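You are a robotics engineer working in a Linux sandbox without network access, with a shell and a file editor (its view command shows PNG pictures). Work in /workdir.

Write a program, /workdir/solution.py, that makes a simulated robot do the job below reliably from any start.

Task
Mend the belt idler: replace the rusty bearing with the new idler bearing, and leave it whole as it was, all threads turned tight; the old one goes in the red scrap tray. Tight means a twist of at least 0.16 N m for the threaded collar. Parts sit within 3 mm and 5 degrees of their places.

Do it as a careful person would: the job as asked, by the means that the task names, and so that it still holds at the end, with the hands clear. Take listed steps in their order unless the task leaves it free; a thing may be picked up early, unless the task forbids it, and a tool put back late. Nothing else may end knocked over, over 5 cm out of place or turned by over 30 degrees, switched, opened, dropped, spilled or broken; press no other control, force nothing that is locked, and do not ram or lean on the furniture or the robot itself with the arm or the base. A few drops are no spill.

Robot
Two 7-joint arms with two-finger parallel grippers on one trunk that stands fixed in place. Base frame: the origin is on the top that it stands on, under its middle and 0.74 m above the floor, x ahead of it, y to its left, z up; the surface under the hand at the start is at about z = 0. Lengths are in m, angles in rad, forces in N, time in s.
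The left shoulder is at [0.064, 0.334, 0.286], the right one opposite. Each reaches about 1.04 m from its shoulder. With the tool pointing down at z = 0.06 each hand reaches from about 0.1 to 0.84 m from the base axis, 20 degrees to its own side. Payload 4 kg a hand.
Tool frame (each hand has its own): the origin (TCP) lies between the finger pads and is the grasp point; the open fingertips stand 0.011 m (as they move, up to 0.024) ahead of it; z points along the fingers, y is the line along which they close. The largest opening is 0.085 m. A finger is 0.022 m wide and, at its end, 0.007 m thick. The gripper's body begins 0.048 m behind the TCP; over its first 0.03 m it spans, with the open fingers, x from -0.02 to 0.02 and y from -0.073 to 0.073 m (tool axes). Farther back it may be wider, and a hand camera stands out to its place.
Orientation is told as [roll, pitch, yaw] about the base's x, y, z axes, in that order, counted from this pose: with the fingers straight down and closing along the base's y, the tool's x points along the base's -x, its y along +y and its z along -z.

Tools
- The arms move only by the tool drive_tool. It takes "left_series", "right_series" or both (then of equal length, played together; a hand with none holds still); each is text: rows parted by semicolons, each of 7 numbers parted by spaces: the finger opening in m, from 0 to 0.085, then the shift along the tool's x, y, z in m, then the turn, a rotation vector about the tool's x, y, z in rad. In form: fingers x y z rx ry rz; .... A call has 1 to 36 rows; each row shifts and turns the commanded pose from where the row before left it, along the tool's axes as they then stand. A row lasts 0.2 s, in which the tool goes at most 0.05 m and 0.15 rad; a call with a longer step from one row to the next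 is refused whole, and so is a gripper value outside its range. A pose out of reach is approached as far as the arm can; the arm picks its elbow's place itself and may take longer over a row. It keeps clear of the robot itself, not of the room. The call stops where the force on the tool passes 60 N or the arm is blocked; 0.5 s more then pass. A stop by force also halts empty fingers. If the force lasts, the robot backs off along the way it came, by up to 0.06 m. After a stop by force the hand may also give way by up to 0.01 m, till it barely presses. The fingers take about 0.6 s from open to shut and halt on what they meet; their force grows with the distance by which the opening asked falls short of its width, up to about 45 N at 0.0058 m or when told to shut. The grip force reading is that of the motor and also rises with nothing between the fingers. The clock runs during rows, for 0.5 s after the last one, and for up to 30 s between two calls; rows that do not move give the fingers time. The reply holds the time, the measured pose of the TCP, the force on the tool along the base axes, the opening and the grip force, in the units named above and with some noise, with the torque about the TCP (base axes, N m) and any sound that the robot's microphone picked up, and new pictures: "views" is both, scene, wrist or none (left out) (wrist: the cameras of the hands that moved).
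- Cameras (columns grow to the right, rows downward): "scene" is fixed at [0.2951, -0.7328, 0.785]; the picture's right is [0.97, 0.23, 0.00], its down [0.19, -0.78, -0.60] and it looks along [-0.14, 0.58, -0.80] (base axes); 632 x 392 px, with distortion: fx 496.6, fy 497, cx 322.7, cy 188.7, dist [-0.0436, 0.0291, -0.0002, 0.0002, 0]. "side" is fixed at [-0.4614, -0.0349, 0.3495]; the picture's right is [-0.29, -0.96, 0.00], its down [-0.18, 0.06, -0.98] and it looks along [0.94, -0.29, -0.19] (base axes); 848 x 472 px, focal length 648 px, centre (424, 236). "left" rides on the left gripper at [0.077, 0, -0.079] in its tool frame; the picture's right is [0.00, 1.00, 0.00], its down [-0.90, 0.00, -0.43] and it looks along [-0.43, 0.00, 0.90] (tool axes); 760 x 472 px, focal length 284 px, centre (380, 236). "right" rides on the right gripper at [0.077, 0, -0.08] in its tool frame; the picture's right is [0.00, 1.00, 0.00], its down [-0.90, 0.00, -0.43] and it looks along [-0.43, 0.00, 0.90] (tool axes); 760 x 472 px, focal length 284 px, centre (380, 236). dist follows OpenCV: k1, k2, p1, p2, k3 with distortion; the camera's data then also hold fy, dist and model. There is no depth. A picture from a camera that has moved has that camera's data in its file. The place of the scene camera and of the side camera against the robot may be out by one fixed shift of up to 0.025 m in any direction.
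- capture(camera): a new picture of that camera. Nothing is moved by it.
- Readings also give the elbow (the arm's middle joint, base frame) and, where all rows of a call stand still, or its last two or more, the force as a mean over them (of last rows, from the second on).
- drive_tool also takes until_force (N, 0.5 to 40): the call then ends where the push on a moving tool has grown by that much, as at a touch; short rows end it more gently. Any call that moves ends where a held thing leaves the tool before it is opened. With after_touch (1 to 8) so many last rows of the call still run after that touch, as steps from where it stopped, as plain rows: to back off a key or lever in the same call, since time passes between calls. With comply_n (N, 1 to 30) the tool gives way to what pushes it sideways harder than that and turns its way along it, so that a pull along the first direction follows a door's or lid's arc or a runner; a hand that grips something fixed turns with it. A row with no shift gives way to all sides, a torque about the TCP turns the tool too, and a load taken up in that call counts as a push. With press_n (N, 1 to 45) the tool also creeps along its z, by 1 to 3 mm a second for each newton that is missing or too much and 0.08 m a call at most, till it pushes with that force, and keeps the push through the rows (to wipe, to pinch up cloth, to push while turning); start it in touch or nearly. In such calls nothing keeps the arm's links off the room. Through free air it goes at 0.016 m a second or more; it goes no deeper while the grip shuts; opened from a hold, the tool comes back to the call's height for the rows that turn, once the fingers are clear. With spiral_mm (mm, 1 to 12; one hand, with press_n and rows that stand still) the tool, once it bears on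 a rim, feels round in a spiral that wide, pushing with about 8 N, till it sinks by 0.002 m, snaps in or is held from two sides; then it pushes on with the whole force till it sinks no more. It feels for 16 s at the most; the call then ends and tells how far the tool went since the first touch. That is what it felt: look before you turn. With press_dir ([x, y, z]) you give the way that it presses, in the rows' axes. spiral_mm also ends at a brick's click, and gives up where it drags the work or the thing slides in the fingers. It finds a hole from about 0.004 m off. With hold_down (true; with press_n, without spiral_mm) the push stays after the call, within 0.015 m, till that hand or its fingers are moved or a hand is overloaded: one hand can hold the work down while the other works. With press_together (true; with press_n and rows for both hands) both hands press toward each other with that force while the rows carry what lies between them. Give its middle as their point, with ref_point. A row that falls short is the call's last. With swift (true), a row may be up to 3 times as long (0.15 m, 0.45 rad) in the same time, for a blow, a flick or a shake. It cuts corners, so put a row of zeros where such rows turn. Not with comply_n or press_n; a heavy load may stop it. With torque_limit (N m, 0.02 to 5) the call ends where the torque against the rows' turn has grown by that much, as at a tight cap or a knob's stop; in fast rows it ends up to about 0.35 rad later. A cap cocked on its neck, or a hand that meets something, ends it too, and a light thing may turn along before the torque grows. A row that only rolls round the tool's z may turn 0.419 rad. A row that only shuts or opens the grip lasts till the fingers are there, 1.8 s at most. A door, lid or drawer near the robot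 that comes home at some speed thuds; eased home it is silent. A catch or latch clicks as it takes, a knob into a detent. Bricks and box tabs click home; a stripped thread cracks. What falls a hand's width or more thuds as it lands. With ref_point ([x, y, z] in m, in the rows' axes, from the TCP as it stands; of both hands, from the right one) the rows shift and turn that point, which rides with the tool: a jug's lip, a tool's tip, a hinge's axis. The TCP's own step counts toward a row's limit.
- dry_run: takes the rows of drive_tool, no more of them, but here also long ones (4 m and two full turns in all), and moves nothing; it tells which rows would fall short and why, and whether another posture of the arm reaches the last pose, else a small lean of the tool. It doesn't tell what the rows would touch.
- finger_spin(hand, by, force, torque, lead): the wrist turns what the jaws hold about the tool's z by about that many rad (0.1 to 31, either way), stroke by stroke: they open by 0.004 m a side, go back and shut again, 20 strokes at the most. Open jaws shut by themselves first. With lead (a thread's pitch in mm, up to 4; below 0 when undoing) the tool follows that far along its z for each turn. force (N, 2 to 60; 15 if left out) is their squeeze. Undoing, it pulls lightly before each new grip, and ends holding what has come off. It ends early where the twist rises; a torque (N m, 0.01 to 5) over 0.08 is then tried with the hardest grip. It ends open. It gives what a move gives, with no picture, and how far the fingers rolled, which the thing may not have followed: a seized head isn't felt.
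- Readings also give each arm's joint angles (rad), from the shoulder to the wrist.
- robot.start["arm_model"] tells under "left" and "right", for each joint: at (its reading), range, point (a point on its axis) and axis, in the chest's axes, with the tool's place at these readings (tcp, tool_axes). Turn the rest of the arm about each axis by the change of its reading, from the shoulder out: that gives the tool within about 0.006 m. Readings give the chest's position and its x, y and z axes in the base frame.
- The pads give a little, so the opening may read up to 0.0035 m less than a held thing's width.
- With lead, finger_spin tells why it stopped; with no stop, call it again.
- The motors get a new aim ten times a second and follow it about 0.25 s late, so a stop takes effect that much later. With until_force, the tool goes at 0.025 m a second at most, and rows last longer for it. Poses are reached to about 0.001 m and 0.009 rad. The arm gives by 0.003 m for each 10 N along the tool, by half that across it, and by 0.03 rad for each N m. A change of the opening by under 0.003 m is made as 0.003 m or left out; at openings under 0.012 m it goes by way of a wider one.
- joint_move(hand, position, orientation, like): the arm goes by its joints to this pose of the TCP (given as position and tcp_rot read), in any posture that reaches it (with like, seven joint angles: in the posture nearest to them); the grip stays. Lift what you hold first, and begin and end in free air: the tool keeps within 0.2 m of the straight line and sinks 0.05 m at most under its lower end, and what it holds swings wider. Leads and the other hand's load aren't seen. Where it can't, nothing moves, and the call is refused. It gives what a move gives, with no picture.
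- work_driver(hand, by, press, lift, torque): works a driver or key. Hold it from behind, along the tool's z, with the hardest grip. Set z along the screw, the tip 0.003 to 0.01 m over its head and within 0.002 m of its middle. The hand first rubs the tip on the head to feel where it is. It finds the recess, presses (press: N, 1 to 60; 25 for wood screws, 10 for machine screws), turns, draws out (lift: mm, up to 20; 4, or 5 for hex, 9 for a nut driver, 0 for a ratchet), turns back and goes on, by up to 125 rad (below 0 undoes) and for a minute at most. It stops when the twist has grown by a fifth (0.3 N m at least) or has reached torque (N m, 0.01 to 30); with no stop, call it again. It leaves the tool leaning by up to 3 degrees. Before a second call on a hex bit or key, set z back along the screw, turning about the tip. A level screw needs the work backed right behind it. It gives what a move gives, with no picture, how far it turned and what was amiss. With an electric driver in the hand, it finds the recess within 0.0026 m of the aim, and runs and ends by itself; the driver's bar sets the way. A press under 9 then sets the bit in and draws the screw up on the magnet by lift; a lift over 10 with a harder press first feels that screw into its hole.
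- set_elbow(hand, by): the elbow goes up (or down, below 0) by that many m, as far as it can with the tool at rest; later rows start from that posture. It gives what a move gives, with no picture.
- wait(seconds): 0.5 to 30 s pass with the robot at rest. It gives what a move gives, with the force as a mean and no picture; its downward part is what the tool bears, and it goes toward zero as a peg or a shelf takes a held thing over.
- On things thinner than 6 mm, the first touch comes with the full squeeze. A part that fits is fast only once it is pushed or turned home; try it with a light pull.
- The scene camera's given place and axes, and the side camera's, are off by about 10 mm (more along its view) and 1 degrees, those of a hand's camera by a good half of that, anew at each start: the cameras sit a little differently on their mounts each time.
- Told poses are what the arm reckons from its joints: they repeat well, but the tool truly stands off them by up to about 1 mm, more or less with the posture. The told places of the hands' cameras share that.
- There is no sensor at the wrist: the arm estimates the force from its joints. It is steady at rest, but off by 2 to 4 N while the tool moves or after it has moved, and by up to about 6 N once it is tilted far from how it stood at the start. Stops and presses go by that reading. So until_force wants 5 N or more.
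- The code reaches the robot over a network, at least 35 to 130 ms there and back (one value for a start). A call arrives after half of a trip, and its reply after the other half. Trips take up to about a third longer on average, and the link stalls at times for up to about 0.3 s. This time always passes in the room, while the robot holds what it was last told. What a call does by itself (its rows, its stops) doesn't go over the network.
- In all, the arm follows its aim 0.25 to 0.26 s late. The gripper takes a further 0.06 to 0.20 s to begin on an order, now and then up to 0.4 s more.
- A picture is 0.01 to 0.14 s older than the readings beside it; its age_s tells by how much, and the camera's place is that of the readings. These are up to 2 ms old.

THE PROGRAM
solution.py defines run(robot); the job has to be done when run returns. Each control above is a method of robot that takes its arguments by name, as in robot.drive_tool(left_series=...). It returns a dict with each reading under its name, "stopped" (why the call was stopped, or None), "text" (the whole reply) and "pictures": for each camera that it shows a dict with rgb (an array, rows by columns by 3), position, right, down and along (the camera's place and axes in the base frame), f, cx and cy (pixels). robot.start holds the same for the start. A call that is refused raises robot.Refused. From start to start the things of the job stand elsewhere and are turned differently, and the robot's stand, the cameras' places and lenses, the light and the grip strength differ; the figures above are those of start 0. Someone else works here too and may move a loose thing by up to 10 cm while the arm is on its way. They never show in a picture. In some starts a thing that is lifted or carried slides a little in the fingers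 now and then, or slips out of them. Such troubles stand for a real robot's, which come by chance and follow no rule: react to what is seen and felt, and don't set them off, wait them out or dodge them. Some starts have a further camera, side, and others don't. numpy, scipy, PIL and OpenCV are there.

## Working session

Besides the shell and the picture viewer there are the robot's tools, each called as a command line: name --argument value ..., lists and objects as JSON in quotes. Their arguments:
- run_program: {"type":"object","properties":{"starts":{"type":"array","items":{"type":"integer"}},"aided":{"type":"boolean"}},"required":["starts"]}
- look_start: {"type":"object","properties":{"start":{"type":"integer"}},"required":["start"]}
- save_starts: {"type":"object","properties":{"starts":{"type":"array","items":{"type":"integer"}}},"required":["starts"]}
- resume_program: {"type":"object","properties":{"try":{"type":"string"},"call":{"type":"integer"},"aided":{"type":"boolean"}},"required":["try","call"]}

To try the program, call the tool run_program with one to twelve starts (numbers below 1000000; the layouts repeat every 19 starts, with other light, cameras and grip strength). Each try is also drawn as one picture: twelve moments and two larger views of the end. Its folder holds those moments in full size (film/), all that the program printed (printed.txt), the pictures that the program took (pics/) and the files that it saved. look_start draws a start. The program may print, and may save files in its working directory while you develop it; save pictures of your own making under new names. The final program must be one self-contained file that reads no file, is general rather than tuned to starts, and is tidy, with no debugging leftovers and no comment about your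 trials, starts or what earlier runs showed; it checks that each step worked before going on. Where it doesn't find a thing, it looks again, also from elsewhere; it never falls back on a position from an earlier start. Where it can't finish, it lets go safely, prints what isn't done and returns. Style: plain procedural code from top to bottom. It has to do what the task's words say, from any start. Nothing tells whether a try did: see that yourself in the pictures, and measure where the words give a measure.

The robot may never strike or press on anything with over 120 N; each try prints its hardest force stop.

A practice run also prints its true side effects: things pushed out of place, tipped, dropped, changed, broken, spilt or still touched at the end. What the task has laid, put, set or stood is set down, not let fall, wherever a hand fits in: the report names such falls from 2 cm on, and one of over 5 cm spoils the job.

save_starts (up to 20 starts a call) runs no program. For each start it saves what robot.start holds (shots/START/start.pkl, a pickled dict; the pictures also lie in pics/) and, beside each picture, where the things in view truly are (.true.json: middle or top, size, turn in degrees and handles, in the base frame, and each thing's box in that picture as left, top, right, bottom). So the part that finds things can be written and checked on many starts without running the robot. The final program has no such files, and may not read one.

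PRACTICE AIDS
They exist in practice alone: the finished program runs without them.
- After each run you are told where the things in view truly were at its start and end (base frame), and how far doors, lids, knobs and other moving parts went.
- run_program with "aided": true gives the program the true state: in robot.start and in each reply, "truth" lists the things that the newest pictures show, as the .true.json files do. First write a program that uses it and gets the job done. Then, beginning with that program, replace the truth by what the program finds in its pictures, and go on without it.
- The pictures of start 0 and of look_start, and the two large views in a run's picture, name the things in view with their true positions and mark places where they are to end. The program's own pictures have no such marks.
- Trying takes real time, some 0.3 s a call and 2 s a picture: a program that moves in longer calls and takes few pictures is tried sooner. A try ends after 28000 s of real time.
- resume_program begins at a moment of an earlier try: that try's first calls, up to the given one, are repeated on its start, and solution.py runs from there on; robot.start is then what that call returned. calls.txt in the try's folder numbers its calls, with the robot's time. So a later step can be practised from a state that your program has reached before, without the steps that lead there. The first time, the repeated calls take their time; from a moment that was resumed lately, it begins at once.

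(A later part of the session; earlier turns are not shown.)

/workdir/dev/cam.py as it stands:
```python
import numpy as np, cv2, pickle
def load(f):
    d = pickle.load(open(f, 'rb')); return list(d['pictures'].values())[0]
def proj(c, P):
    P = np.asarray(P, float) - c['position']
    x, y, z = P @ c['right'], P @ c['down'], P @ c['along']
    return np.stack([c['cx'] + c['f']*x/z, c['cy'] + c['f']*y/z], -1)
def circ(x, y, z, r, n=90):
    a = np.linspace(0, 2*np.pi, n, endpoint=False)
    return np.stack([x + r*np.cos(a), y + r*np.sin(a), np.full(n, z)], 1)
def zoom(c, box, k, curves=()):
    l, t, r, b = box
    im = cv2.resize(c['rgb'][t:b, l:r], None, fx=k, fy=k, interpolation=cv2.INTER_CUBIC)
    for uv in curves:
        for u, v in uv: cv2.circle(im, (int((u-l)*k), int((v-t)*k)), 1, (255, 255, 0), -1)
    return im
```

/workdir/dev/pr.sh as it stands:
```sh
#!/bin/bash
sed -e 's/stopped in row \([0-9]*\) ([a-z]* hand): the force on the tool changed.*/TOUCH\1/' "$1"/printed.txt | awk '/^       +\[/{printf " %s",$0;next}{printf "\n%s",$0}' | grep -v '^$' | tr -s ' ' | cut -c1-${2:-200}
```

resume_program --try "runs/012_start10" --call 233 --aided true

```text
start 10: the program ran to its end; ended at 521 s after 41 calls; force stops 0; side effects: none; picture: runs/013_start10/film.png
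truly, at the start (base frame, m): idler bearing middle [0.328, 0.054, 0.008], turned 138.0 degrees; idler pulley middle [0.18, 0.06, 0.064], turned -90.0 degrees; idler bearing middle [0.18, 0.06, 0.08], turned -90.0 degrees; threaded collar middle [0.18, 0.06, 0.095], turned -90.0 degrees; grease cap middle [0.18, 0.06, 0.111], turned -90.0 degrees; red scrap tray top [0.316, -0.126, 0.004], turned -86.0 degrees; leaflet middle [0.501, -0.013, 0.133], turned -88.0 degrees; scrap tray middle [0.316, -0.126, 0.014], turned -86.0 degrees
truly, at the end (base frame, m): idler pulley middle [0.18, 0.06, 0.064], turned -92.0 degrees; idler bearing middle [0.18, 0.06, 0.08], turned -91.0 degrees; threaded collar middle [0.18, 0.06, 0.095], turned 152.0 degrees; grease cap middle [0.18, 0.06, 0.111], turned -90.0 degrees; rusty bearing middle [0.315, -0.125, 0.012], turned -89.0 degrees; red scrap tray top [0.316, -0.126, 0.004], turned -86.0 degrees; scrap tray middle [0.316, -0.126, 0.014], turned -86.0 degrees; leaflet middle [0.501, -0.013, 0.133], turned -88.0 degrees
0.     0.004 -1.53 ] Ft [-0.1  0.1 -0.3] Tz 0.26 op 0.0296 43.9  
        [([0.18, 0.06, 0.095], 152.0, 0)]
tw13       t491.2 [180.3  60.8 117.9] [ 0.     0.004 -1.564] Ft [ 0.2 -0.5 -0.6] Tz 0.29 op 0.0296 43.9  
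        [([0.18, 0.06, 0.095], 152.0, 0)]
grip       t492.2 [180.3  60.7 117.8] [ 0.     0.004 -1.572] Ft [-0.  -0.9 -0.1] Tz -0.08 op 0.0408 0.1  
        [([0.18, 0.06, 0.095], 152.0, 0)]
grip       t503.1 [259.3 141.5  26.7] [ 0.    -0.007  1.197] Ft [-1.5  0.5  0.4] Tz -0.26 op 0.0169 43.6  
go [       t504.4 [259.1 141.3 149.6] [0.002 0.    1.206] Ft [-0.3  0.5  2. ] Tz -0.21 op 0.0169 43.5  
       [([0.258, 0.141, 0.13], 0)]
go [       t507.4 [181.2  60.2 140.4] [ 0.    -0.002  1.206] Ft [-0.3  0.2 -0.6] Tz -0.05 op 0.0169 43.5  
cap        t509.1 [180.9  60.8 136.2] [ 0.    -0.002  1.206] Ft [-0.7  0.4 -0.3] Tz -0.27 op 0.0169 44.0 stopped in row 5 (right hand): the force on the tool changed by as much as was asked; the commanded pose now l 
       [([0.18, 0.06, 0.117], 0)]
cap0       t509.8 [180.9  60.6 134.4] [ 0.    -0.002  1.206] Ft [-0.   0.2  1.3] Tz -0.2 op 0.0169 43.9  
       [([0.18, 0.06, 0.115], 0)]
cap1       t510.6 [180.8  60.9 132.1] [ 0.    -0.002  1.206] Ft [-0.2 -0.2  1.1] Tz -0.16 op 0.0169 44.1  
       [([0.18, 0.06, 0.113], 0)]
cap2       t511.4 [180.6  60.5 130.9] [ 0.    -0.002  1.206] Ft [ 0.3 -0.7 -0.6] Tz -0.21 op 0.0169 43.2  
       [([0.18, 0.06, 0.112], 0)]
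cap3       t512.1 [180.6  60.6 130.8] [ 0.    -0.003  1.206] Ft [ 0.9 -0.9 -3.9] Tz -0.22 op 0.0169 43.9  
       [([0.18, 0.06, 0.112], 0)]
cap4       t512.9 [180.6  60.6 130.7] [ 0.    -0.003  1.206] Ft [ 2.3 -1.2 -8.4] Tz -0.23 op 0.0169 43.9  
       [([0.18, 0.06, 0.112], 0)]
cap5       t513.7 [180.6  60.6 130.6] [-0.002 -0.003  1.206] Ft [  3.6  -1.4 -12.6] Tz -0.2 op 0.0169 43.9  
       [([0.18, 0.06, 0.111], 0)]
cap6       t514.5 [180.6  60.4 129.6] [-0.002 -0.003  1.206] Ft [  3.9  -1.  -15.8] Tz -0.19 op 0.0169 44.0  ['heard: snap']
       [([0.18, 0.06, 0.111], 0)]
grip       t515.9 [180.7  60.4 129.5] [-0.002 -0.002  1.204] Ft [-1.  -0.3 -0.2] Tz -0.21 op 0.0299 0.1  
       [([0.18, 0.06, 0.111], 0)]
grip       t518.1 [180.9  60.4 143.1] [0.002 0.005 1.197] Ft [-1.2  1.2  0.2] Tz -0.05 op 0.0 35.4  
captop     t519.5 [181.1  60.8 142.2] [0.002 0.005 1.197] Ft [-0.6 -0.3 -1.5] Tz -0.13 op 0.0 34.4 stopped in row 4 (right hand): the force on the tool changed by as much as was asked; the commanded pose now l 
       [([0.18, 0.06, 0.111], 0)]
```

```bash
cd /workdir; dev/pr.sh runs/013* 170 | head -19; tail -1 runs/013*/calls.txt
```

```text
tw0 t475.9 [180.2 60. 117.9] [ 0.002 0.003 -1.18 ] Ft [-1.7 0.9 -3.1] Tz 0.06 op 0.0296 44.3 [([0.18, 0.06, 0.095], 165.0, 0)]
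tw1 t477.1 [180.2 60.1 117.9] [ 0.002 0.004 -1.21 ] Ft [-1.3 0.9 -2.3] Tz 0.03 op 0.0296 44.0 [([0.18, 0.06, 0.095], 164.0, 0)]
tw2 t478.3 [180.1 60.2 117.9] [ 0.003 0.003 -1.237] Ft [-0.3 1.1 -3.9] Tz 0.06 op 0.0296 43.8 [([0.18, 0.06, 0.095], 163.0, 0)]
tw3 t479.4 [180.1 60.2 117.9] [ 0.003 0.003 -1.265] Ft [-0.6 -0.1 -2.7] Tz -0.01 op 0.0296 43.3 [([0.18, 0.06, 0.095], 162.0, 0)]
tw4 t480.6 [180.2 60.3 117.8] [-0.002 0.002 -1.299] Ft [ 0.3 0.1 -3. ] Tz -0.01 op 0.0296 43.7 [([0.18, 0.06, 0.095], 160.0, 0)]
tw5 t481.8 [180.2 60.3 117.8] [-0.002 0.002 -1.325] Ft [-1.7 -0. -3.7] Tz 0.16 op 0.0296 43.7 [([0.18, 0.06, 0.095], 159.0, 0)]
tw6 t483.0 [180.2 60.3 117.8] [ 0.000e+00 1.000e-03 -1.356e+00] Ft [-1.2 0.8 -2.8] Tz 0.05 op 0.0296 43.3 [([0.18, 0.06, 0.095], 157.0, 0)]
tw7 t484.2 [180.2 60.3 117.8] [ 0.000e+00 1.000e-03 -1.388e+00] Ft [ 0. -0.1 1.5] Tz 0.1 op 0.0296 43.5 [([0.18, 0.06, 0.095], 155.0, 0)]
tw8 t485.3 [180.2 60.3 117.8] [ 0. 0.002 -1.414] Ft [0.1 0.3 0.6] Tz 0.08 op 0.0296 44.0 [([0.18, 0.06, 0.095], 154.0, 0)]
tw9 t486.5 [180.2 60.3 117.8] [ 0. 0.002 -1.445] Ft [-0. 1. 1.] Tz -0.04 op 0.0296 44.0 [([0.18, 0.06, 0.095], 152.0, 0)]
tw10 t487.7 [180.2 60.4 117.8] [ 0. 0.002 -1.473] Ft [0.5 0.2 0.5] Tz 0.23 op 0.0291 43.5 [([0.18, 0.06, 0.095], 152.0, 0)]
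tw11 t488.9 [180.3 60.6 117.9] [ 0. 0.003 -1.499] Ft [-0.2 0.1 0.7] Tz 0.33 op 0.0296 43.6 [([0.18, 0.06, 0.095], 152.0, 0)]
tw12 t490.0 [180.3 60.7 117.9] [ 0. 0.004 -1.53 ] Ft [-0.1 0.1 -0.3] Tz 0.26 op 0.0296 43.9 [([0.18, 0.06, 0.095], 152.0, 0)]
tw13 t491.2 [180.3 60.8 117.9] [ 0. 0.004 -1.564] Ft [ 0.2 -0.5 -0.6] Tz 0.29 op 0.0296 43.9 [([0.18, 0.06, 0.095], 152.0, 0)]
grip t492.2 [180.3 60.7 117.8] [ 0. 0.004 -1.572] Ft [-0. -0.9 -0.1] Tz -0.08 op 0.0408 0.1 [([0.18, 0.06, 0.095], 152.0, 0)]
grip t503.1 [259.3 141.5 26.7] [ 0. -0.007 1.197] Ft [-1.5 0.5 0.4] Tz -0.26 op 0.0169 43.6 
go [ t504.4 [259.1 141.3 149.6] [0.002 0. 1.206] Ft [-0.3 0.5 2. ] Tz -0.21 op 0.0169 43.5 [([0.258, 0.141, 0.13], 0)]
go [ t507.4 [181.2 60.2 140.4] [ 0. -0.002 1.206] Ft [-0.3 0.2 -0.6] Tz -0.05 op 0.0169 43.5 
cap t509.1 [180.9 60.8 136.2] [ 0. -0.002 1.206] Ft [-0.7 0.4 -0.3] Tz -0.27 op 0.0169 44.0 TOUCH5 [([0.18, 0.06, 0.117], 0)]
274 520.5 s drive_tool
```

```bash
cd /workdir; cat >> dev/cam.py <<'EOF'
def rect_plane(c, O, U, V, w, h, res=0.0005):
    # picture of the plane O + u U + v V (u in w, v in h), top row = max v
    u = np.arange(w[0], w[1], res); v = np.arange(h[1], h[0], -res)
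    P = np.array(O) + u[None,:,None]*np.array(U) + v[:,None,None]*np.array(V)
    uv = proj(c, P).astype(np.float32) - .5
    im = cv2.remap(c['rgb'], uv[...,0], uv[...,1], cv2.INTER_CUBIC)
    im = (255*(im/255.)**0.6).astype(np.uint8)
    for k in range(-40, 41):
        x = int(round((k*0.02-w[0])/res)); y = int(round((h[1]-k*0.02)/res))
        col = (255,0,0) if k == 0 else (255,255,0) if k%5==0 else (0,255,255)
        if 0 <= x < im.shape[1]: im[::4, x] = col
        if 0 <= y < im.shape[0]: im[y, ::4] = col
    return im
EOF
python3 -c "
import sys; sys.path.insert(0,'dev')
from cam import *
from PIL import Image
ims=[]
for s,cam,h,U in [(4,'side','right',(1,0,0)),(11,'side','right',(1,0,0)),(18,'side','left',(0,1,0))]:
    d=pickle.load(open(f'shots/{s}/start.pkl','rb')); c=d['pictures'][cam]
    ims.append(rect_plane(c,d[h+'_position'],U,(0,0,1),(-.13,.11),(-.04,.28)))
for s in (17,12):
    d=pickle.load(open(f'shots/{s}/start.pkl','rb')); c=d['pictures']['side']
    ims.append(rect_plane(c,(0,0,0),(1,0,0),(0,0,1),(-.12,.1),(-.02,.30)))
Image.fromarray(np.hstack([i[:640] for i in ims])).resize((1900,530)).save('view/a.png')
"
```

```text
(no output)
```

View /workdir/view/a.png

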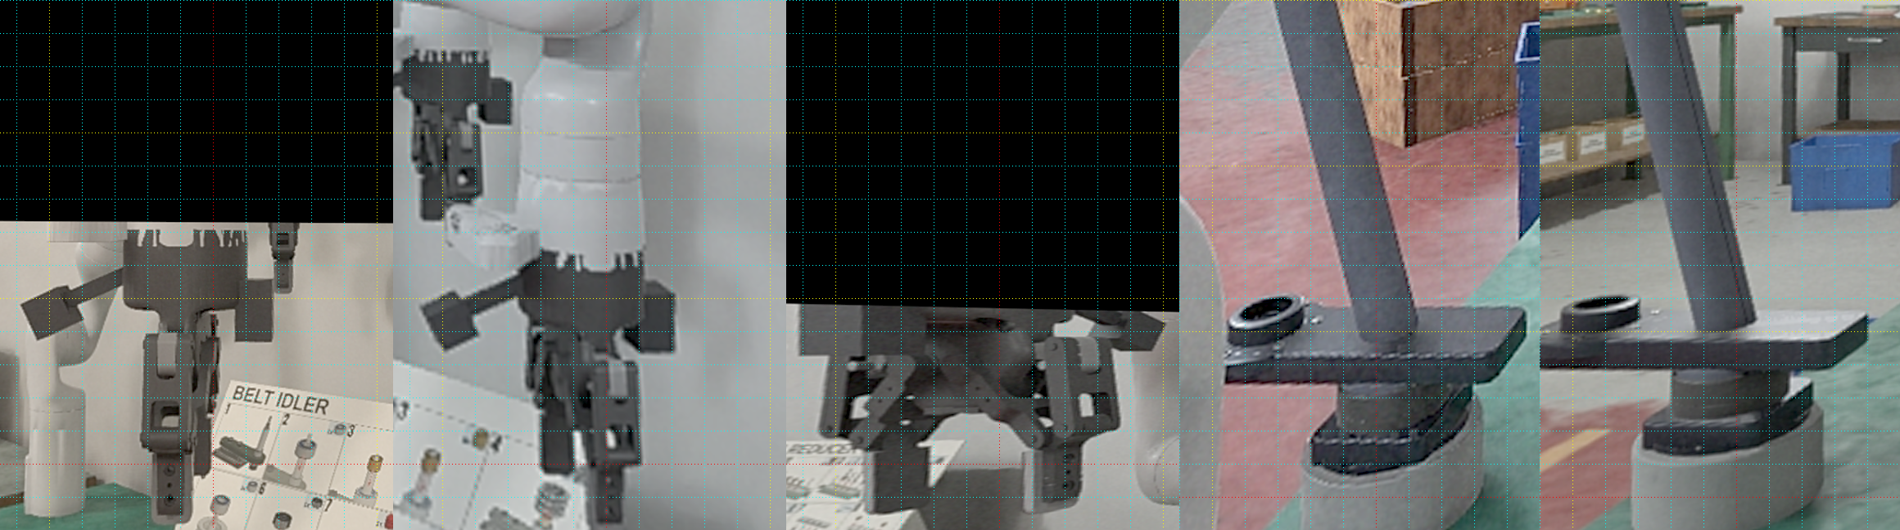

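```bash
cd /workdir; ls; ls dev runs; cat dev/base.py; cat dev/cam.py; cat dev/mont.py; cat dev/pr.sh
```

```text
dev
pics
runs
shots
solution.py
start0
view
dev:
base.py
cam.py
e1.py
e10.py
e2.py
e3.py
e4.py
e5.py
e6.py
e7.py
e8.py
e9.py
mont.py
pr.sh

runs:
002_start10
003_start10
004_start10
005_start10
006_start10
007_start10
008_start10
009_start10
010_start10
011_start10
012_start10
013_start10
import numpy as np, cv2, json, pickle
from scipy.spatial.transform import Rotation as Rot
from PIL import Image
R0 = np.diag([-1., 1., -1.])
S = {}
def rot_of(rpy): return Rot.from_euler('xyz', rpy).as_matrix() @ R0
def rpy_of(R): return Rot.from_matrix(R @ R0.T).as_euler('xyz')
def pose(r, h): return np.array(r[h+'_position'], float), rot_of(r[h+'_tcp_rot'])
def init(robot):
    S['r'] = robot.start
    S['robot'] = robot
    S['cmd'] = {h: pose(robot.start, h) for h in ('left', 'right')}
    S['open'] = {h: min(0.085, robot.start[h+'_opening']) for h in ('left', 'right')}
def rows_to(p0, Ra, p1, Rb, op, step=0.04, astep=0.14):
    rv = Rot.from_matrix(Ra.T @ Rb).as_rotvec()
    n = max(1, int(np.ceil(max(np.linalg.norm(p1-p0)/step, np.linalg.norm(rv)/astep))))
    rows = []
    for i in range(n):
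        Ri = Ra @ Rot.from_rotvec(rv*i/n).as_matrix()
        rows.append([op, *(Ri.T @ (p1-p0)/n), *(rv/n)])
    return rows
def txt(rows): return '; '.join(' '.join('%.6f' % v for v in r) for r in rows)
def go(h, p, R=None, op=None, step=0.04, astep=0.14, quiet=False, **kw):
    p0, Ra = pose(S['r'], h)
    if R is None: R = Ra
    if op is None: op = S['open'][h]
    S['open'][h] = op
    rows = rows_to(p0, Ra, np.array(p, float), R, op, step, astep)
    while rows:
        r = S['robot'].drive_tool(**{h+'_series': txt(rows[:36])}, **kw)
        rows = rows[36:]
        S['r'] = r
        if r['stopped']: break
    if not quiet: show(r, h, 'go %s' % np.round(p, 4))
    return r
def show(r, h, tag=''):
    print(tag, 't', r['clock'], 'p', r[h+'_position'], 'rot', r[h+'_tcp_rot'], 'F', r[h+'_wrist_force'], 'T', r[h+'_wrist_torque'], 'op', r[h+'_opening'], r[h+'_gripper_force'], 'q', r[h+'_joint angles'], 'stop', r['stopped'])
def grip(h, op, n=1):
    S['open'][h] = op
    r = S['robot'].drive_tool(**{h+'_series': txt([[op,0,0,0,0,0,0]]*n)})
    S['r'] = r
    show(r, h, 'grip %.4f' % op)
    return r
def snap(cam, name):
    r = S['robot'].capture(camera=cam)
    pic = r['pictures'][cam]
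    Image.fromarray(pic['rgb']).save(name + '.png')
    pickle.dump({k: v for k, v in r.items()}, open(name + '.pkl', 'wb'))
    return r
def truth(r=None):
    r = r or S['r']
    for t in r.get('truth', []):
        if t['name'] not in ('leaflet', 'red scrap tray', 'scrap tray'):
            print('     ', t['name'], t.get('centre'), t['size'], t['yaw'], t.get('tilt'))
def show(r, h, tag=''):
    print(tag, 't', r['clock'], 'p', r[h+'_position'], 'rot', r[h+'_tcp_rot'], 'F', r[h+'_wrist_force'], 'T', r[h+'_wrist_torque'], 'op', r[h+'_opening'], r[h+'_gripper_force'], 'stop', r['stopped'], [l for l in r['text'].split('\n') if not l.startswith(('left', 'right', 'chest', 'clock'))])
def rel(h, rows, tag=None, **kw):
    """rows: list of (dx,dy,dz[,rz]) in tool axes"""
    rr = [[S['open'][h], r[0], r[1], r[2], 0, 0, r[3] if len(r) > 3 else 0] for r in rows]
    r = S['robot'].drive_tool(**{h+'_series': txt(rr)}, **kw); S['r'] = r
    if tag is not None: brief(r, h, tag)
    return r
def brief(r, h, tag):
    p, R = pose(r, h)
    ex = [l for l in r['text'].split('\n') if not l.startswith(('left', 'right', 'chest', 'clock', 'stops so far', 'stopped'))]
    print('%-10s t%.1f' % (tag, r['clock']), np.round(p*1000, 1), np.round(r[h+'_tcp_rot'], 3), 'Ft', np.round(R.T @ np.array(r[h+'_wrist_force']), 1), 'Tz', r[h+'_wrist_torque'][2], 'op', r[h+'_opening'], r[h+'_gripper_force'], (r['stopped'] or '')[:110], ex or '')
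def show(r, h, tag=''): brief(r, h, tag[:4])
def tr(name, r=None):
    r = r or S['r']
    print('      ', [(t['centre'], t['tilt']) for t in r.get('truth', []) if name in t['name']])
import numpy as np, cv2, pickle
def load(f):
    d = pickle.load(open(f, 'rb')); return list(d['pictures'].values())[0]
def proj(c, P):
    P = np.asarray(P, float) - c['position']
    x, y, z = P @ c['right'], P @ c['down'], P @ c['along']
    return np.stack([c['cx'] + c['f']*x/z, c['cy'] + c['f']*y/z], -1)
def circ(x, y, z, r, n=90):
    a = np.linspace(0, 2*np.pi, n, endpoint=False)
    return np.stack([x + r*np.cos(a), y + r*np.sin(a), np.full(n, z)], 1)
def zoom(c, box, k, curves=()):
    l, t, r, b = box
    im = cv2.resize(c['rgb'][t:b, l:r], None, fx=k, fy=k, interpolation=cv2.INTER_CUBIC)
    for uv in curves:
        for u, v in uv: cv2.circle(im, (int((u-l)*k), int((v-t)*k)), 1, (255, 255, 0), -1)
    return im
def rect_plane(c, O, U, V, w, h, res=0.0005):
    # picture of the plane O + u U + v V (u in w, v in h), top row = max v
    u = np.arange(w[0], w[1], res); v = np.arange(h[1], h[0], -res)
    P = np.array(O) + u[None,:,None]*np.array(U) + v[:,None,None]*np.array(V)
    uv = proj(c, P).astype(np.float32) - .5
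    im = cv2.remap(c['rgb'], uv[...,0], uv[...,1], cv2.INTER_CUBIC)
    im = (255*(im/255.)**0.6).astype(np.uint8)
    for k in range(-40, 41):
        x = int(round((k*0.02-w[0])/res)); y = int(round((h[1]-k*0.02)/res))
        col = (255,0,0) if k == 0 else (255,255,0) if k%5==0 else (0,255,255)
        if 0 <= x < im.shape[1]: im[::4, x] = col
        if 0 <= y < im.shape[0]: im[y, ::4] = col
    return im
import sys
from PIL import Image
# usage: mont.py out cols scale crop(l,t,r,b or -) files...
out, cols, scale, crop = sys.argv[1], int(sys.argv[2]), float(sys.argv[3]), sys.argv[4]
ims = [Image.open(f).convert('RGB') for f in sys.argv[5:]]
if crop != '-': ims = [im.crop(tuple(int(v) for v in crop.split(','))) for im in ims]
ims = [im.resize((int(im.width*scale), int(im.height*scale)), Image.LANCZOS) for im in ims]
W = max(i.width for i in ims); H = max(i.height for i in ims)
M = Image.new('RGB', (W*cols, H*((len(ims)+cols-1)//cols)))
for i, im in enumerate(ims): M.paste(im, ((i % cols)*W, (i//cols)*H))
M.save(out)
#!/bin/bash
sed -e 's/stopped in row \([0-9]*\) ([a-z]* hand): the force on the tool changed.*/TOUCH\1/' "$1"/printed.txt | awk '/^       +\[/{printf " %s",$0;next}{printf "\n%s",$0}' | grep -v '^$' | tr -s ' ' | cut -c1-${2:-200}
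```

View /workdir/start0/pics/000_scene.png

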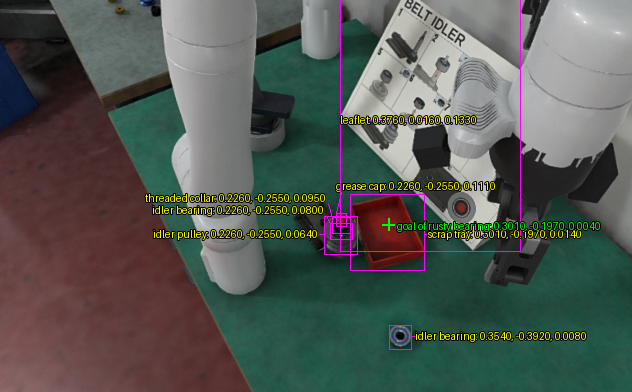

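```bash
cd /workdir; python3 - <<'E'
import json,glob
for s in range(19):
    d={}
    for f in glob.glob(f'shots/{s}/pics/*.true.json'):
        t=json.load(open(f))
        L=t if isinstance(t,list) else t.get('things',t)
        for o in L:
            key=(o['name'],tuple(round(v,3) for v in o.get('centre',o.get('top',[0,0,0]))))
            d.setdefault(key,[]).append(f.split('_')[-1].split('.')[0])
    print(s,[ (k[0][:7],k[1],''.join(c[:2] for c in v)) for k,v in d.items() if k[0] in('scrap tray','grease cap','leaflet') or (k[0]=='idler bearing' and k[1][2]<0.02)])
E
cat shots/0/pics/000_scene.true.json | head -60; python3 dev/mont.py view/m1.png 4 0.75 - shots/{0,1,2,3,4,5,6,7,8,9,10,11}/pics/000_scene.png; python3 dev/mont.py view/m2.png 4 0.75 - shots/{12,13,14,15,16,17,18}/pics/000_scene.png
```

```text
0 [('idler b', (0.354, -0.392, 0.008), 'siscrile'), ('grease ', (0.226, -0.255, 0.111), 'siscrile'), ('leaflet', (0.376, 0.016, 0.133), 'siscrile'), ('scrap t', (0.301, -0.197, 0.014), 'siscrile')]
1 [('idler b', (0.27, 0.14, 0.008), 'siscrile'), ('grease ', (0.18, 0.11, 0.111), 'siscrile'), ('leaflet', (0.489, 0.124, 0.133), 'siscrile')]
2 [('idler b', (0.185, 0.092, 0.008), 'siscrile'), ('grease ', (0.18, 0.16, 0.111), 'siscrile'), ('leaflet', (0.462, 0.213, 0.133), 'siscrile'), ('scrap t', (0.163, -0.078, 0.014), 'siscrile')]
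3 [('idler b', (0.108, 0.06, 0.008), 'siscrile'), ('grease ', (0.18, 0.16, 0.111), 'siscrile'), ('leaflet', (0.509, 0.075, 0.133), 'siscrile'), ('scrap t', (0.13, -0.12, 0.014), 'siscrile')]
4 [('idler b', (0.39, -0.238, 0.008), 'siscrile'), ('grease ', (0.226, -0.255, 0.111), 'siscrile'), ('scrap t', (0.389, -0.488, 0.014), 'siscrile'), ('leaflet', (0.511, -0.129, 0.133), 'siscrile')]
5 [('idler b', (0.188, -0.327, 0.008), 'siscrile'), ('grease ', (0.226, -0.255, 0.111), 'siscrile'), ('leaflet', (0.349, -0.082, 0.133), 'siscrile'), ('scrap t', (0.389, -0.488, 0.014), 'siscrile')]
6 [('idler b', (0.116, -0.11, 0.008), 'siscrile'), ('grease ', (0.18, -0.04, 0.111), 'siscrile'), ('leaflet', (0.504, -0.014, 0.133), 'siscrile'), ('scrap t', (0.298, -0.088, 0.014), 'siscrile')]
7 [('idler b', (0.467, -0.32, 0.008), 'siscrile'), ('grease ', (0.226, -0.255, 0.111), 'siscrile'), ('leaflet', (0.385, -0.029, 0.133), 'siscrile'), ('scrap t', (0.287, -0.392, 0.014), 'siscrile')]
8 [('idler b', (0.279, 0.104, 0.008), 'siscrile'), ('grease ', (0.18, 0.06, 0.111), 'siscrile'), ('leaflet', (0.484, 0.135, 0.133), 'siscrile'), ('scrap t', (0.245, -0.136, 0.014), 'siscrile')]
9 [('idler b', (0.087, -0.049, 0.008), 'siscrile'), ('grease ', (0.18, 0.06, 0.111), 'siscrile'), ('leaflet', (0.505, 0.041, 0.133), 'siscrile'), ('scrap t', (0.308, -0.088, 0.014), 'siscrile')]
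10 [('idler b', (0.328, 0.054, 0.008), 'siscrile'), ('grease ', (0.18, 0.06, 0.111), 'siscrile'), ('leaflet', (0.501, -0.013, 0.133), 'siscrile'), ('scrap t', (0.316, -0.126, 0.014), 'siscrile')]
11 [('idler b', (0.306, -0.261, 0.008), 'siscrile'), ('grease ', (0.226, -0.255, 0.111), 'siscrile'), ('leaflet', (0.397, -0.033, 0.133), 'siscrile'), ('scrap t', (0.365, -0.424, 0.014), 'siscrile')]
12 [('idler b', (0.108, -0.093, 0.008), 'siscrile'), ('grease ', (0.18, -0.04, 0.111), 'siscrile'), ('leaflet', (0.509, -0.069, 0.133), 'siscrile'), ('scrap t', (0.3, -0.082, 0.014), 'siscrile')]
13 [('idler b', (0.212, 0.03, 0.008), 'siscrile'), ('grease ', (0.18, 0.06, 0.111), 'siscrile'), ('leaflet', (0.494, 0.049, 0.133), 'siscrile'), ('scrap t', (0.305, -0.131, 0.014), 'siscrile')]
14 [('idler b', (0.326, -0.195, 0.008), 'siscrile'), ('grease ', (0.226, -0.255, 0.111), 'siscrile'), ('leaflet', (0.436, -0.07, 0.133), 'siscrile'), ('scrap t', (0.389, -0.488, 0.014), 'siscrile')]
15 [('idler b', (0.195, -0.196, 0.008), 'siscrile'), ('grease ', (0.156, -0.184, 0.111), 'siscrile'), ('scrap t', (0.318, -0.417, 0.014), 'siscrile'), ('leaflet', (0.366, -0.04, 0.133), 'siscrile')]
16 [('idler b', (0.074, 0.045, 0.008), 'siscrile'), ('grease ', (0.18, 0.06, 0.111), 'siscrile'), ('leaflet', (0.496, 0.149, 0.133), 'siscrile'), ('scrap t', (0.246, -0.095, 0.014), 'siscrile')]
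17 [('idler b', (0.146, 0.006, 0.008), 'siscrile'), ('grease ', (0.18, 0.06, 0.111), 'siscrile'), ('leaflet', (0.501, 0.062, 0.133), 'siscrile'), ('scrap t', (0.317, -0.11, 0.014), 'siscrile')]
18 [('idler b', (0.12, -0.051, 0.008), 'siscrile'), ('grease ', (0.07, -0.11, 0.111), 'siscrile')]
{"time_s": 0.0, "things": [{"name": "idler bearing", "centre": [0.354, -0.392, 0.008], "size": [0.035, 0.035, 0.016], "yaw": 55.0, "tilt": 0, "foot_top_z": [0.0, 0.016], "box": [389, 325, 411, 349]}, {"name": "idler pulley", "centre": [0.226, -0.255, 0.064], "size": [0.058, 0.058, 0.032], "yaw": -45.0, "tilt": 0, "foot_top_z": [0.048, 0.08], "box": [324, 216, 357, 254]}, {"name": "idler bearing", "centre": [0.226, -0.255, 0.08], "size": [0.035, 0.035, 0.016], "yaw": -45.0, "tilt": 0, "foot_top_z": [0.072, 0.088], "box": [330, 223, 352, 239]}, {"name": "threaded collar", "centre": [0.226, -0.255, 0.095], "size": [0.03, 0.03, 0.014], "yaw": -45.0, "tilt": 0, "foot_top_z": [0.088, 0.102], "box": [332, 217, 350, 233]}, {"name": "grease cap", "centre": [0.226, -0.255, 0.111], "size": [0.017, 0.017, 0.015], "yaw": -45.0, "tilt": 0, "foot_top_z": [0.103, 0.118], "box": [336, 213, 346, 226]}, {"name": "rusty bearing", "centre": [0.226, -0.255, 0.048], "size": [0.035, 0.035, 0.016], "yaw": -45.0, "tilt": 0, "foot_top_z": [0.04, 0.056]}, {"name": "red scrap tray", "top": [0.301, -0.197, 0.004], "size": [0.12, 0.09], "yaw": -62.0}, {"name": "leaflet", "centre": [0.376, 0.016, 0.133], "size": [0.42, 0.193, 0.265], "yaw": -43.0, "tilt": 0, "foot_top_z": [0.0, 0.265], "box": [340, -10, 520, 251]}, {"name": "scrap tray", "centre": [0.301, -0.197, 0.014], "size": [0.13, 0.1, 0.028], "yaw": -62.0, "tilt": 0, "foot_top_z": [0.0, 0.028], "box": [350, 194, 424, 270]}]}
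```

View /workdir/view/m1.png

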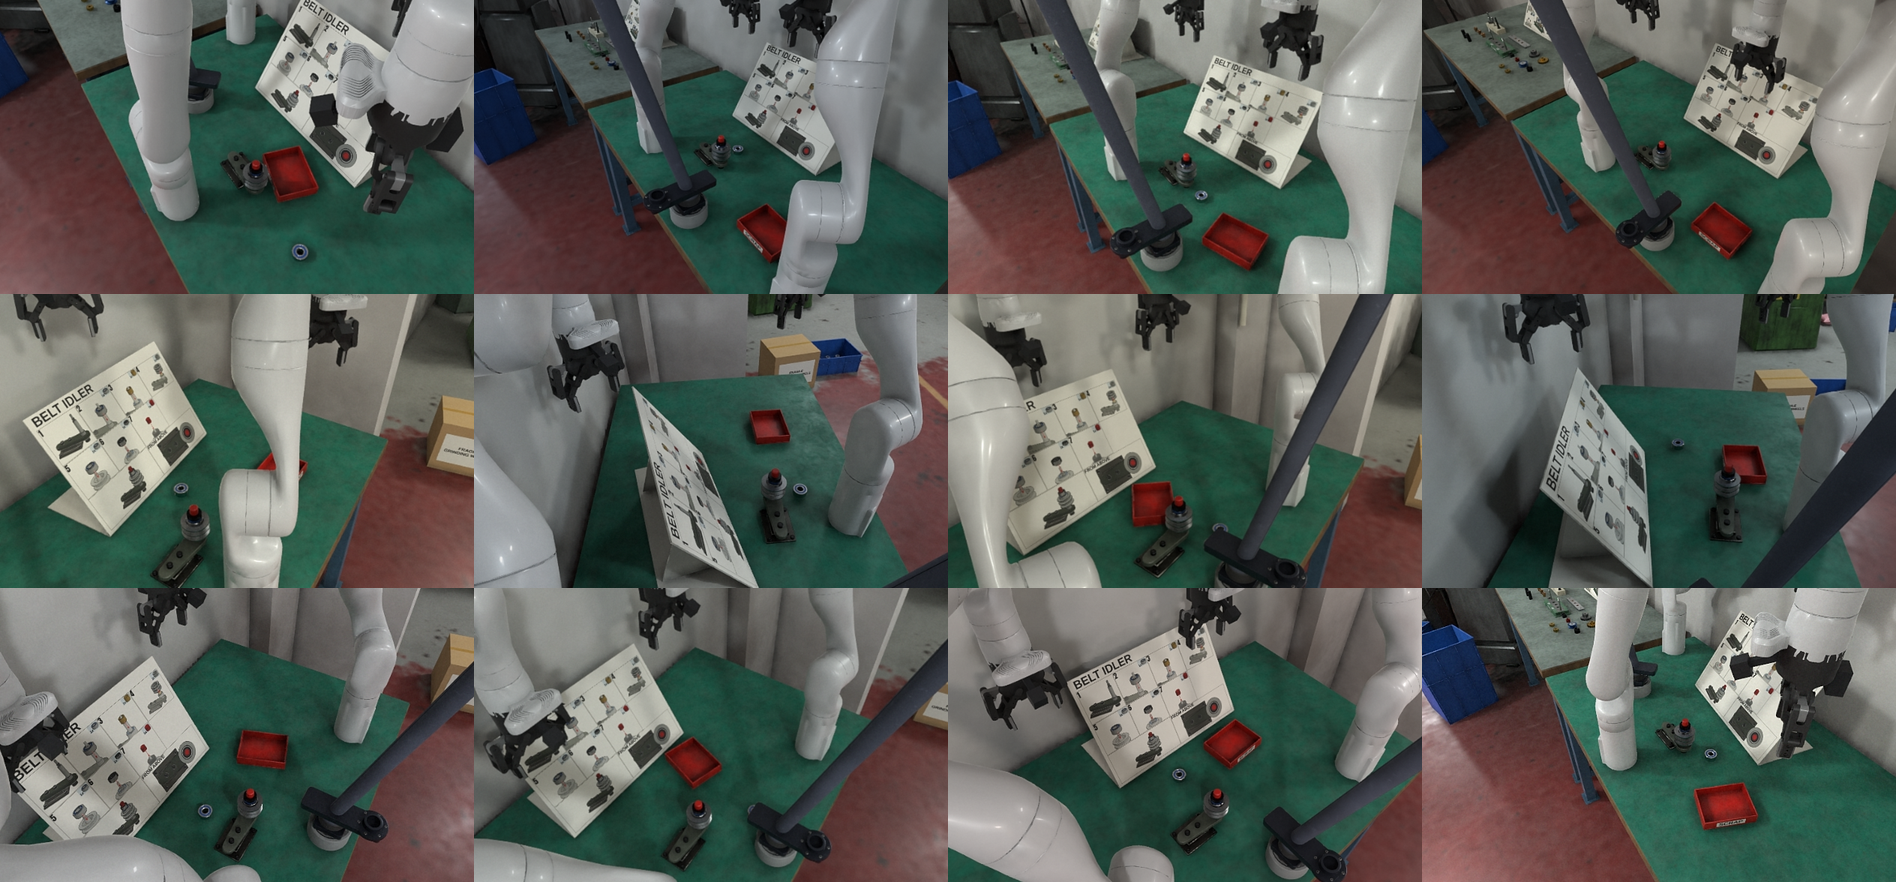

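View /workdir/view/m2.png

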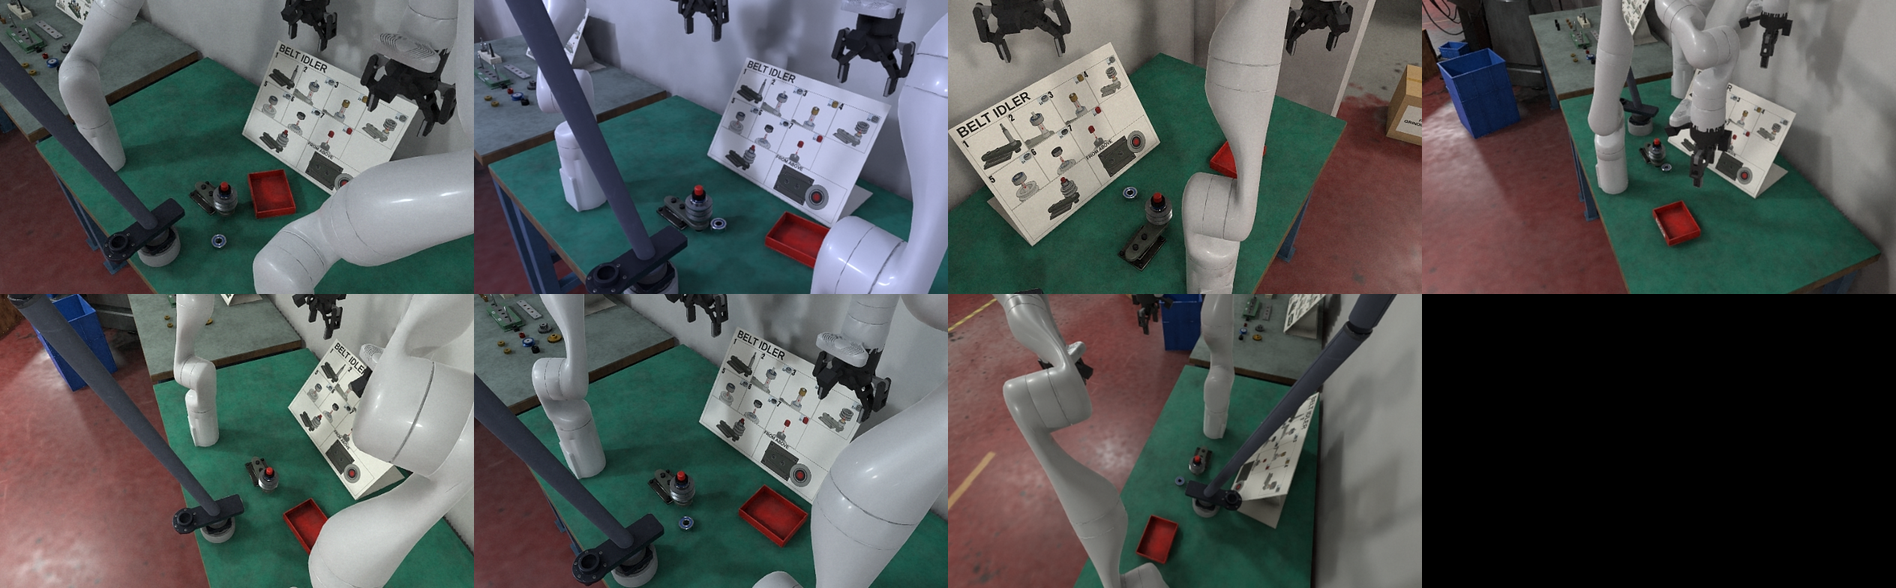

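```bash
cd /workdir; ls runs/007_start10 runs/004_start10 runs/003_start10 runs/010_start10 runs/008_start10; python3 dev/mont.py view/m1.png 3 0.85 - $(ls runs/007_start10/*.png | grep -v -e try -e sheet | head -12); cat dev/e4.py | head -80
```

```text
runs/003_start10:
calls.txt
film
film.png
idl0.pkl
idl0.png
idl1.pkl
idl1.png
idl2.pkl
idl2.png
leaf0.pkl
leaf0.png
leaf1.pkl
leaf1.png
leaf2.pkl
leaf2.png
leaf3.pkl
leaf3.png
leaf4.pkl
leaf4.png
pics
printed.txt
solution.py

runs/004_start10:
a0.pkl
a0.png
a1.pkl
a1.png
a2.pkl
a2.png
a3.pkl
a3.png
a4.pkl
a4.png
calls.txt
film
film.png
pics
printed.txt
solution.py

runs/007_start10:
bare.pkl
bare.png
bare2.pkl
bare2.png
brg_0.pkl
brg_0.png
brg_1.pkl
brg_1.png
brg_2.pkl
brg_2.png
calls.txt
col_2.pkl
col_2.png
film
film.png
pics
printed.txt
pul_0.pkl
pul_0.png
pul_1.pkl
pul_1.png
pul_2.pkl
pul_2.png
rus_0.pkl
rus_0.png
rus_1.pkl
rus_1.png
rus_2.pkl
rus_2.png
solution.py
spa_0.pkl
spa_0.png
spa_1.pkl
spa_1.png
spa_2.pkl
spa_2.png
tray.pkl
tray.png

runs/008_start10:
calls.txt
film
film.png
nb0.pkl
nb0.png
nb1.pkl
nb1.png
nb2.pkl
nb2.png
nb3.pkl
nb3.png
pics
printed.txt
solution.py

runs/010_start10:
calls.txt
film
film.png
n0.pkl
n0.png
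n1.pkl
n1.png
n2.pkl
n2.png
n3.pkl
n3.png
n4.pkl
n4.png
n5.pkl
n5.png
pics
printed.txt
solution.py
def run(robot):
    init(robot)
    h='right'
    R=rot_of([0,0,1.2])
    X,Y=0.18,0.06
    for i in range(4):
        r=robot.finger_spin(hand=h,by=-6.3,force=40,lead=-1.5,torque=1.0); S['r']=r
        show(r,h,'spin'); print(r['right_joint angles'], {k:v for k,v in r.items() if not k.startswith(('left','right','chest','clock','text','truth'))})
        truth(snap(h,'b%d'%i))
        if r[h+'_opening']<0.032: break
```

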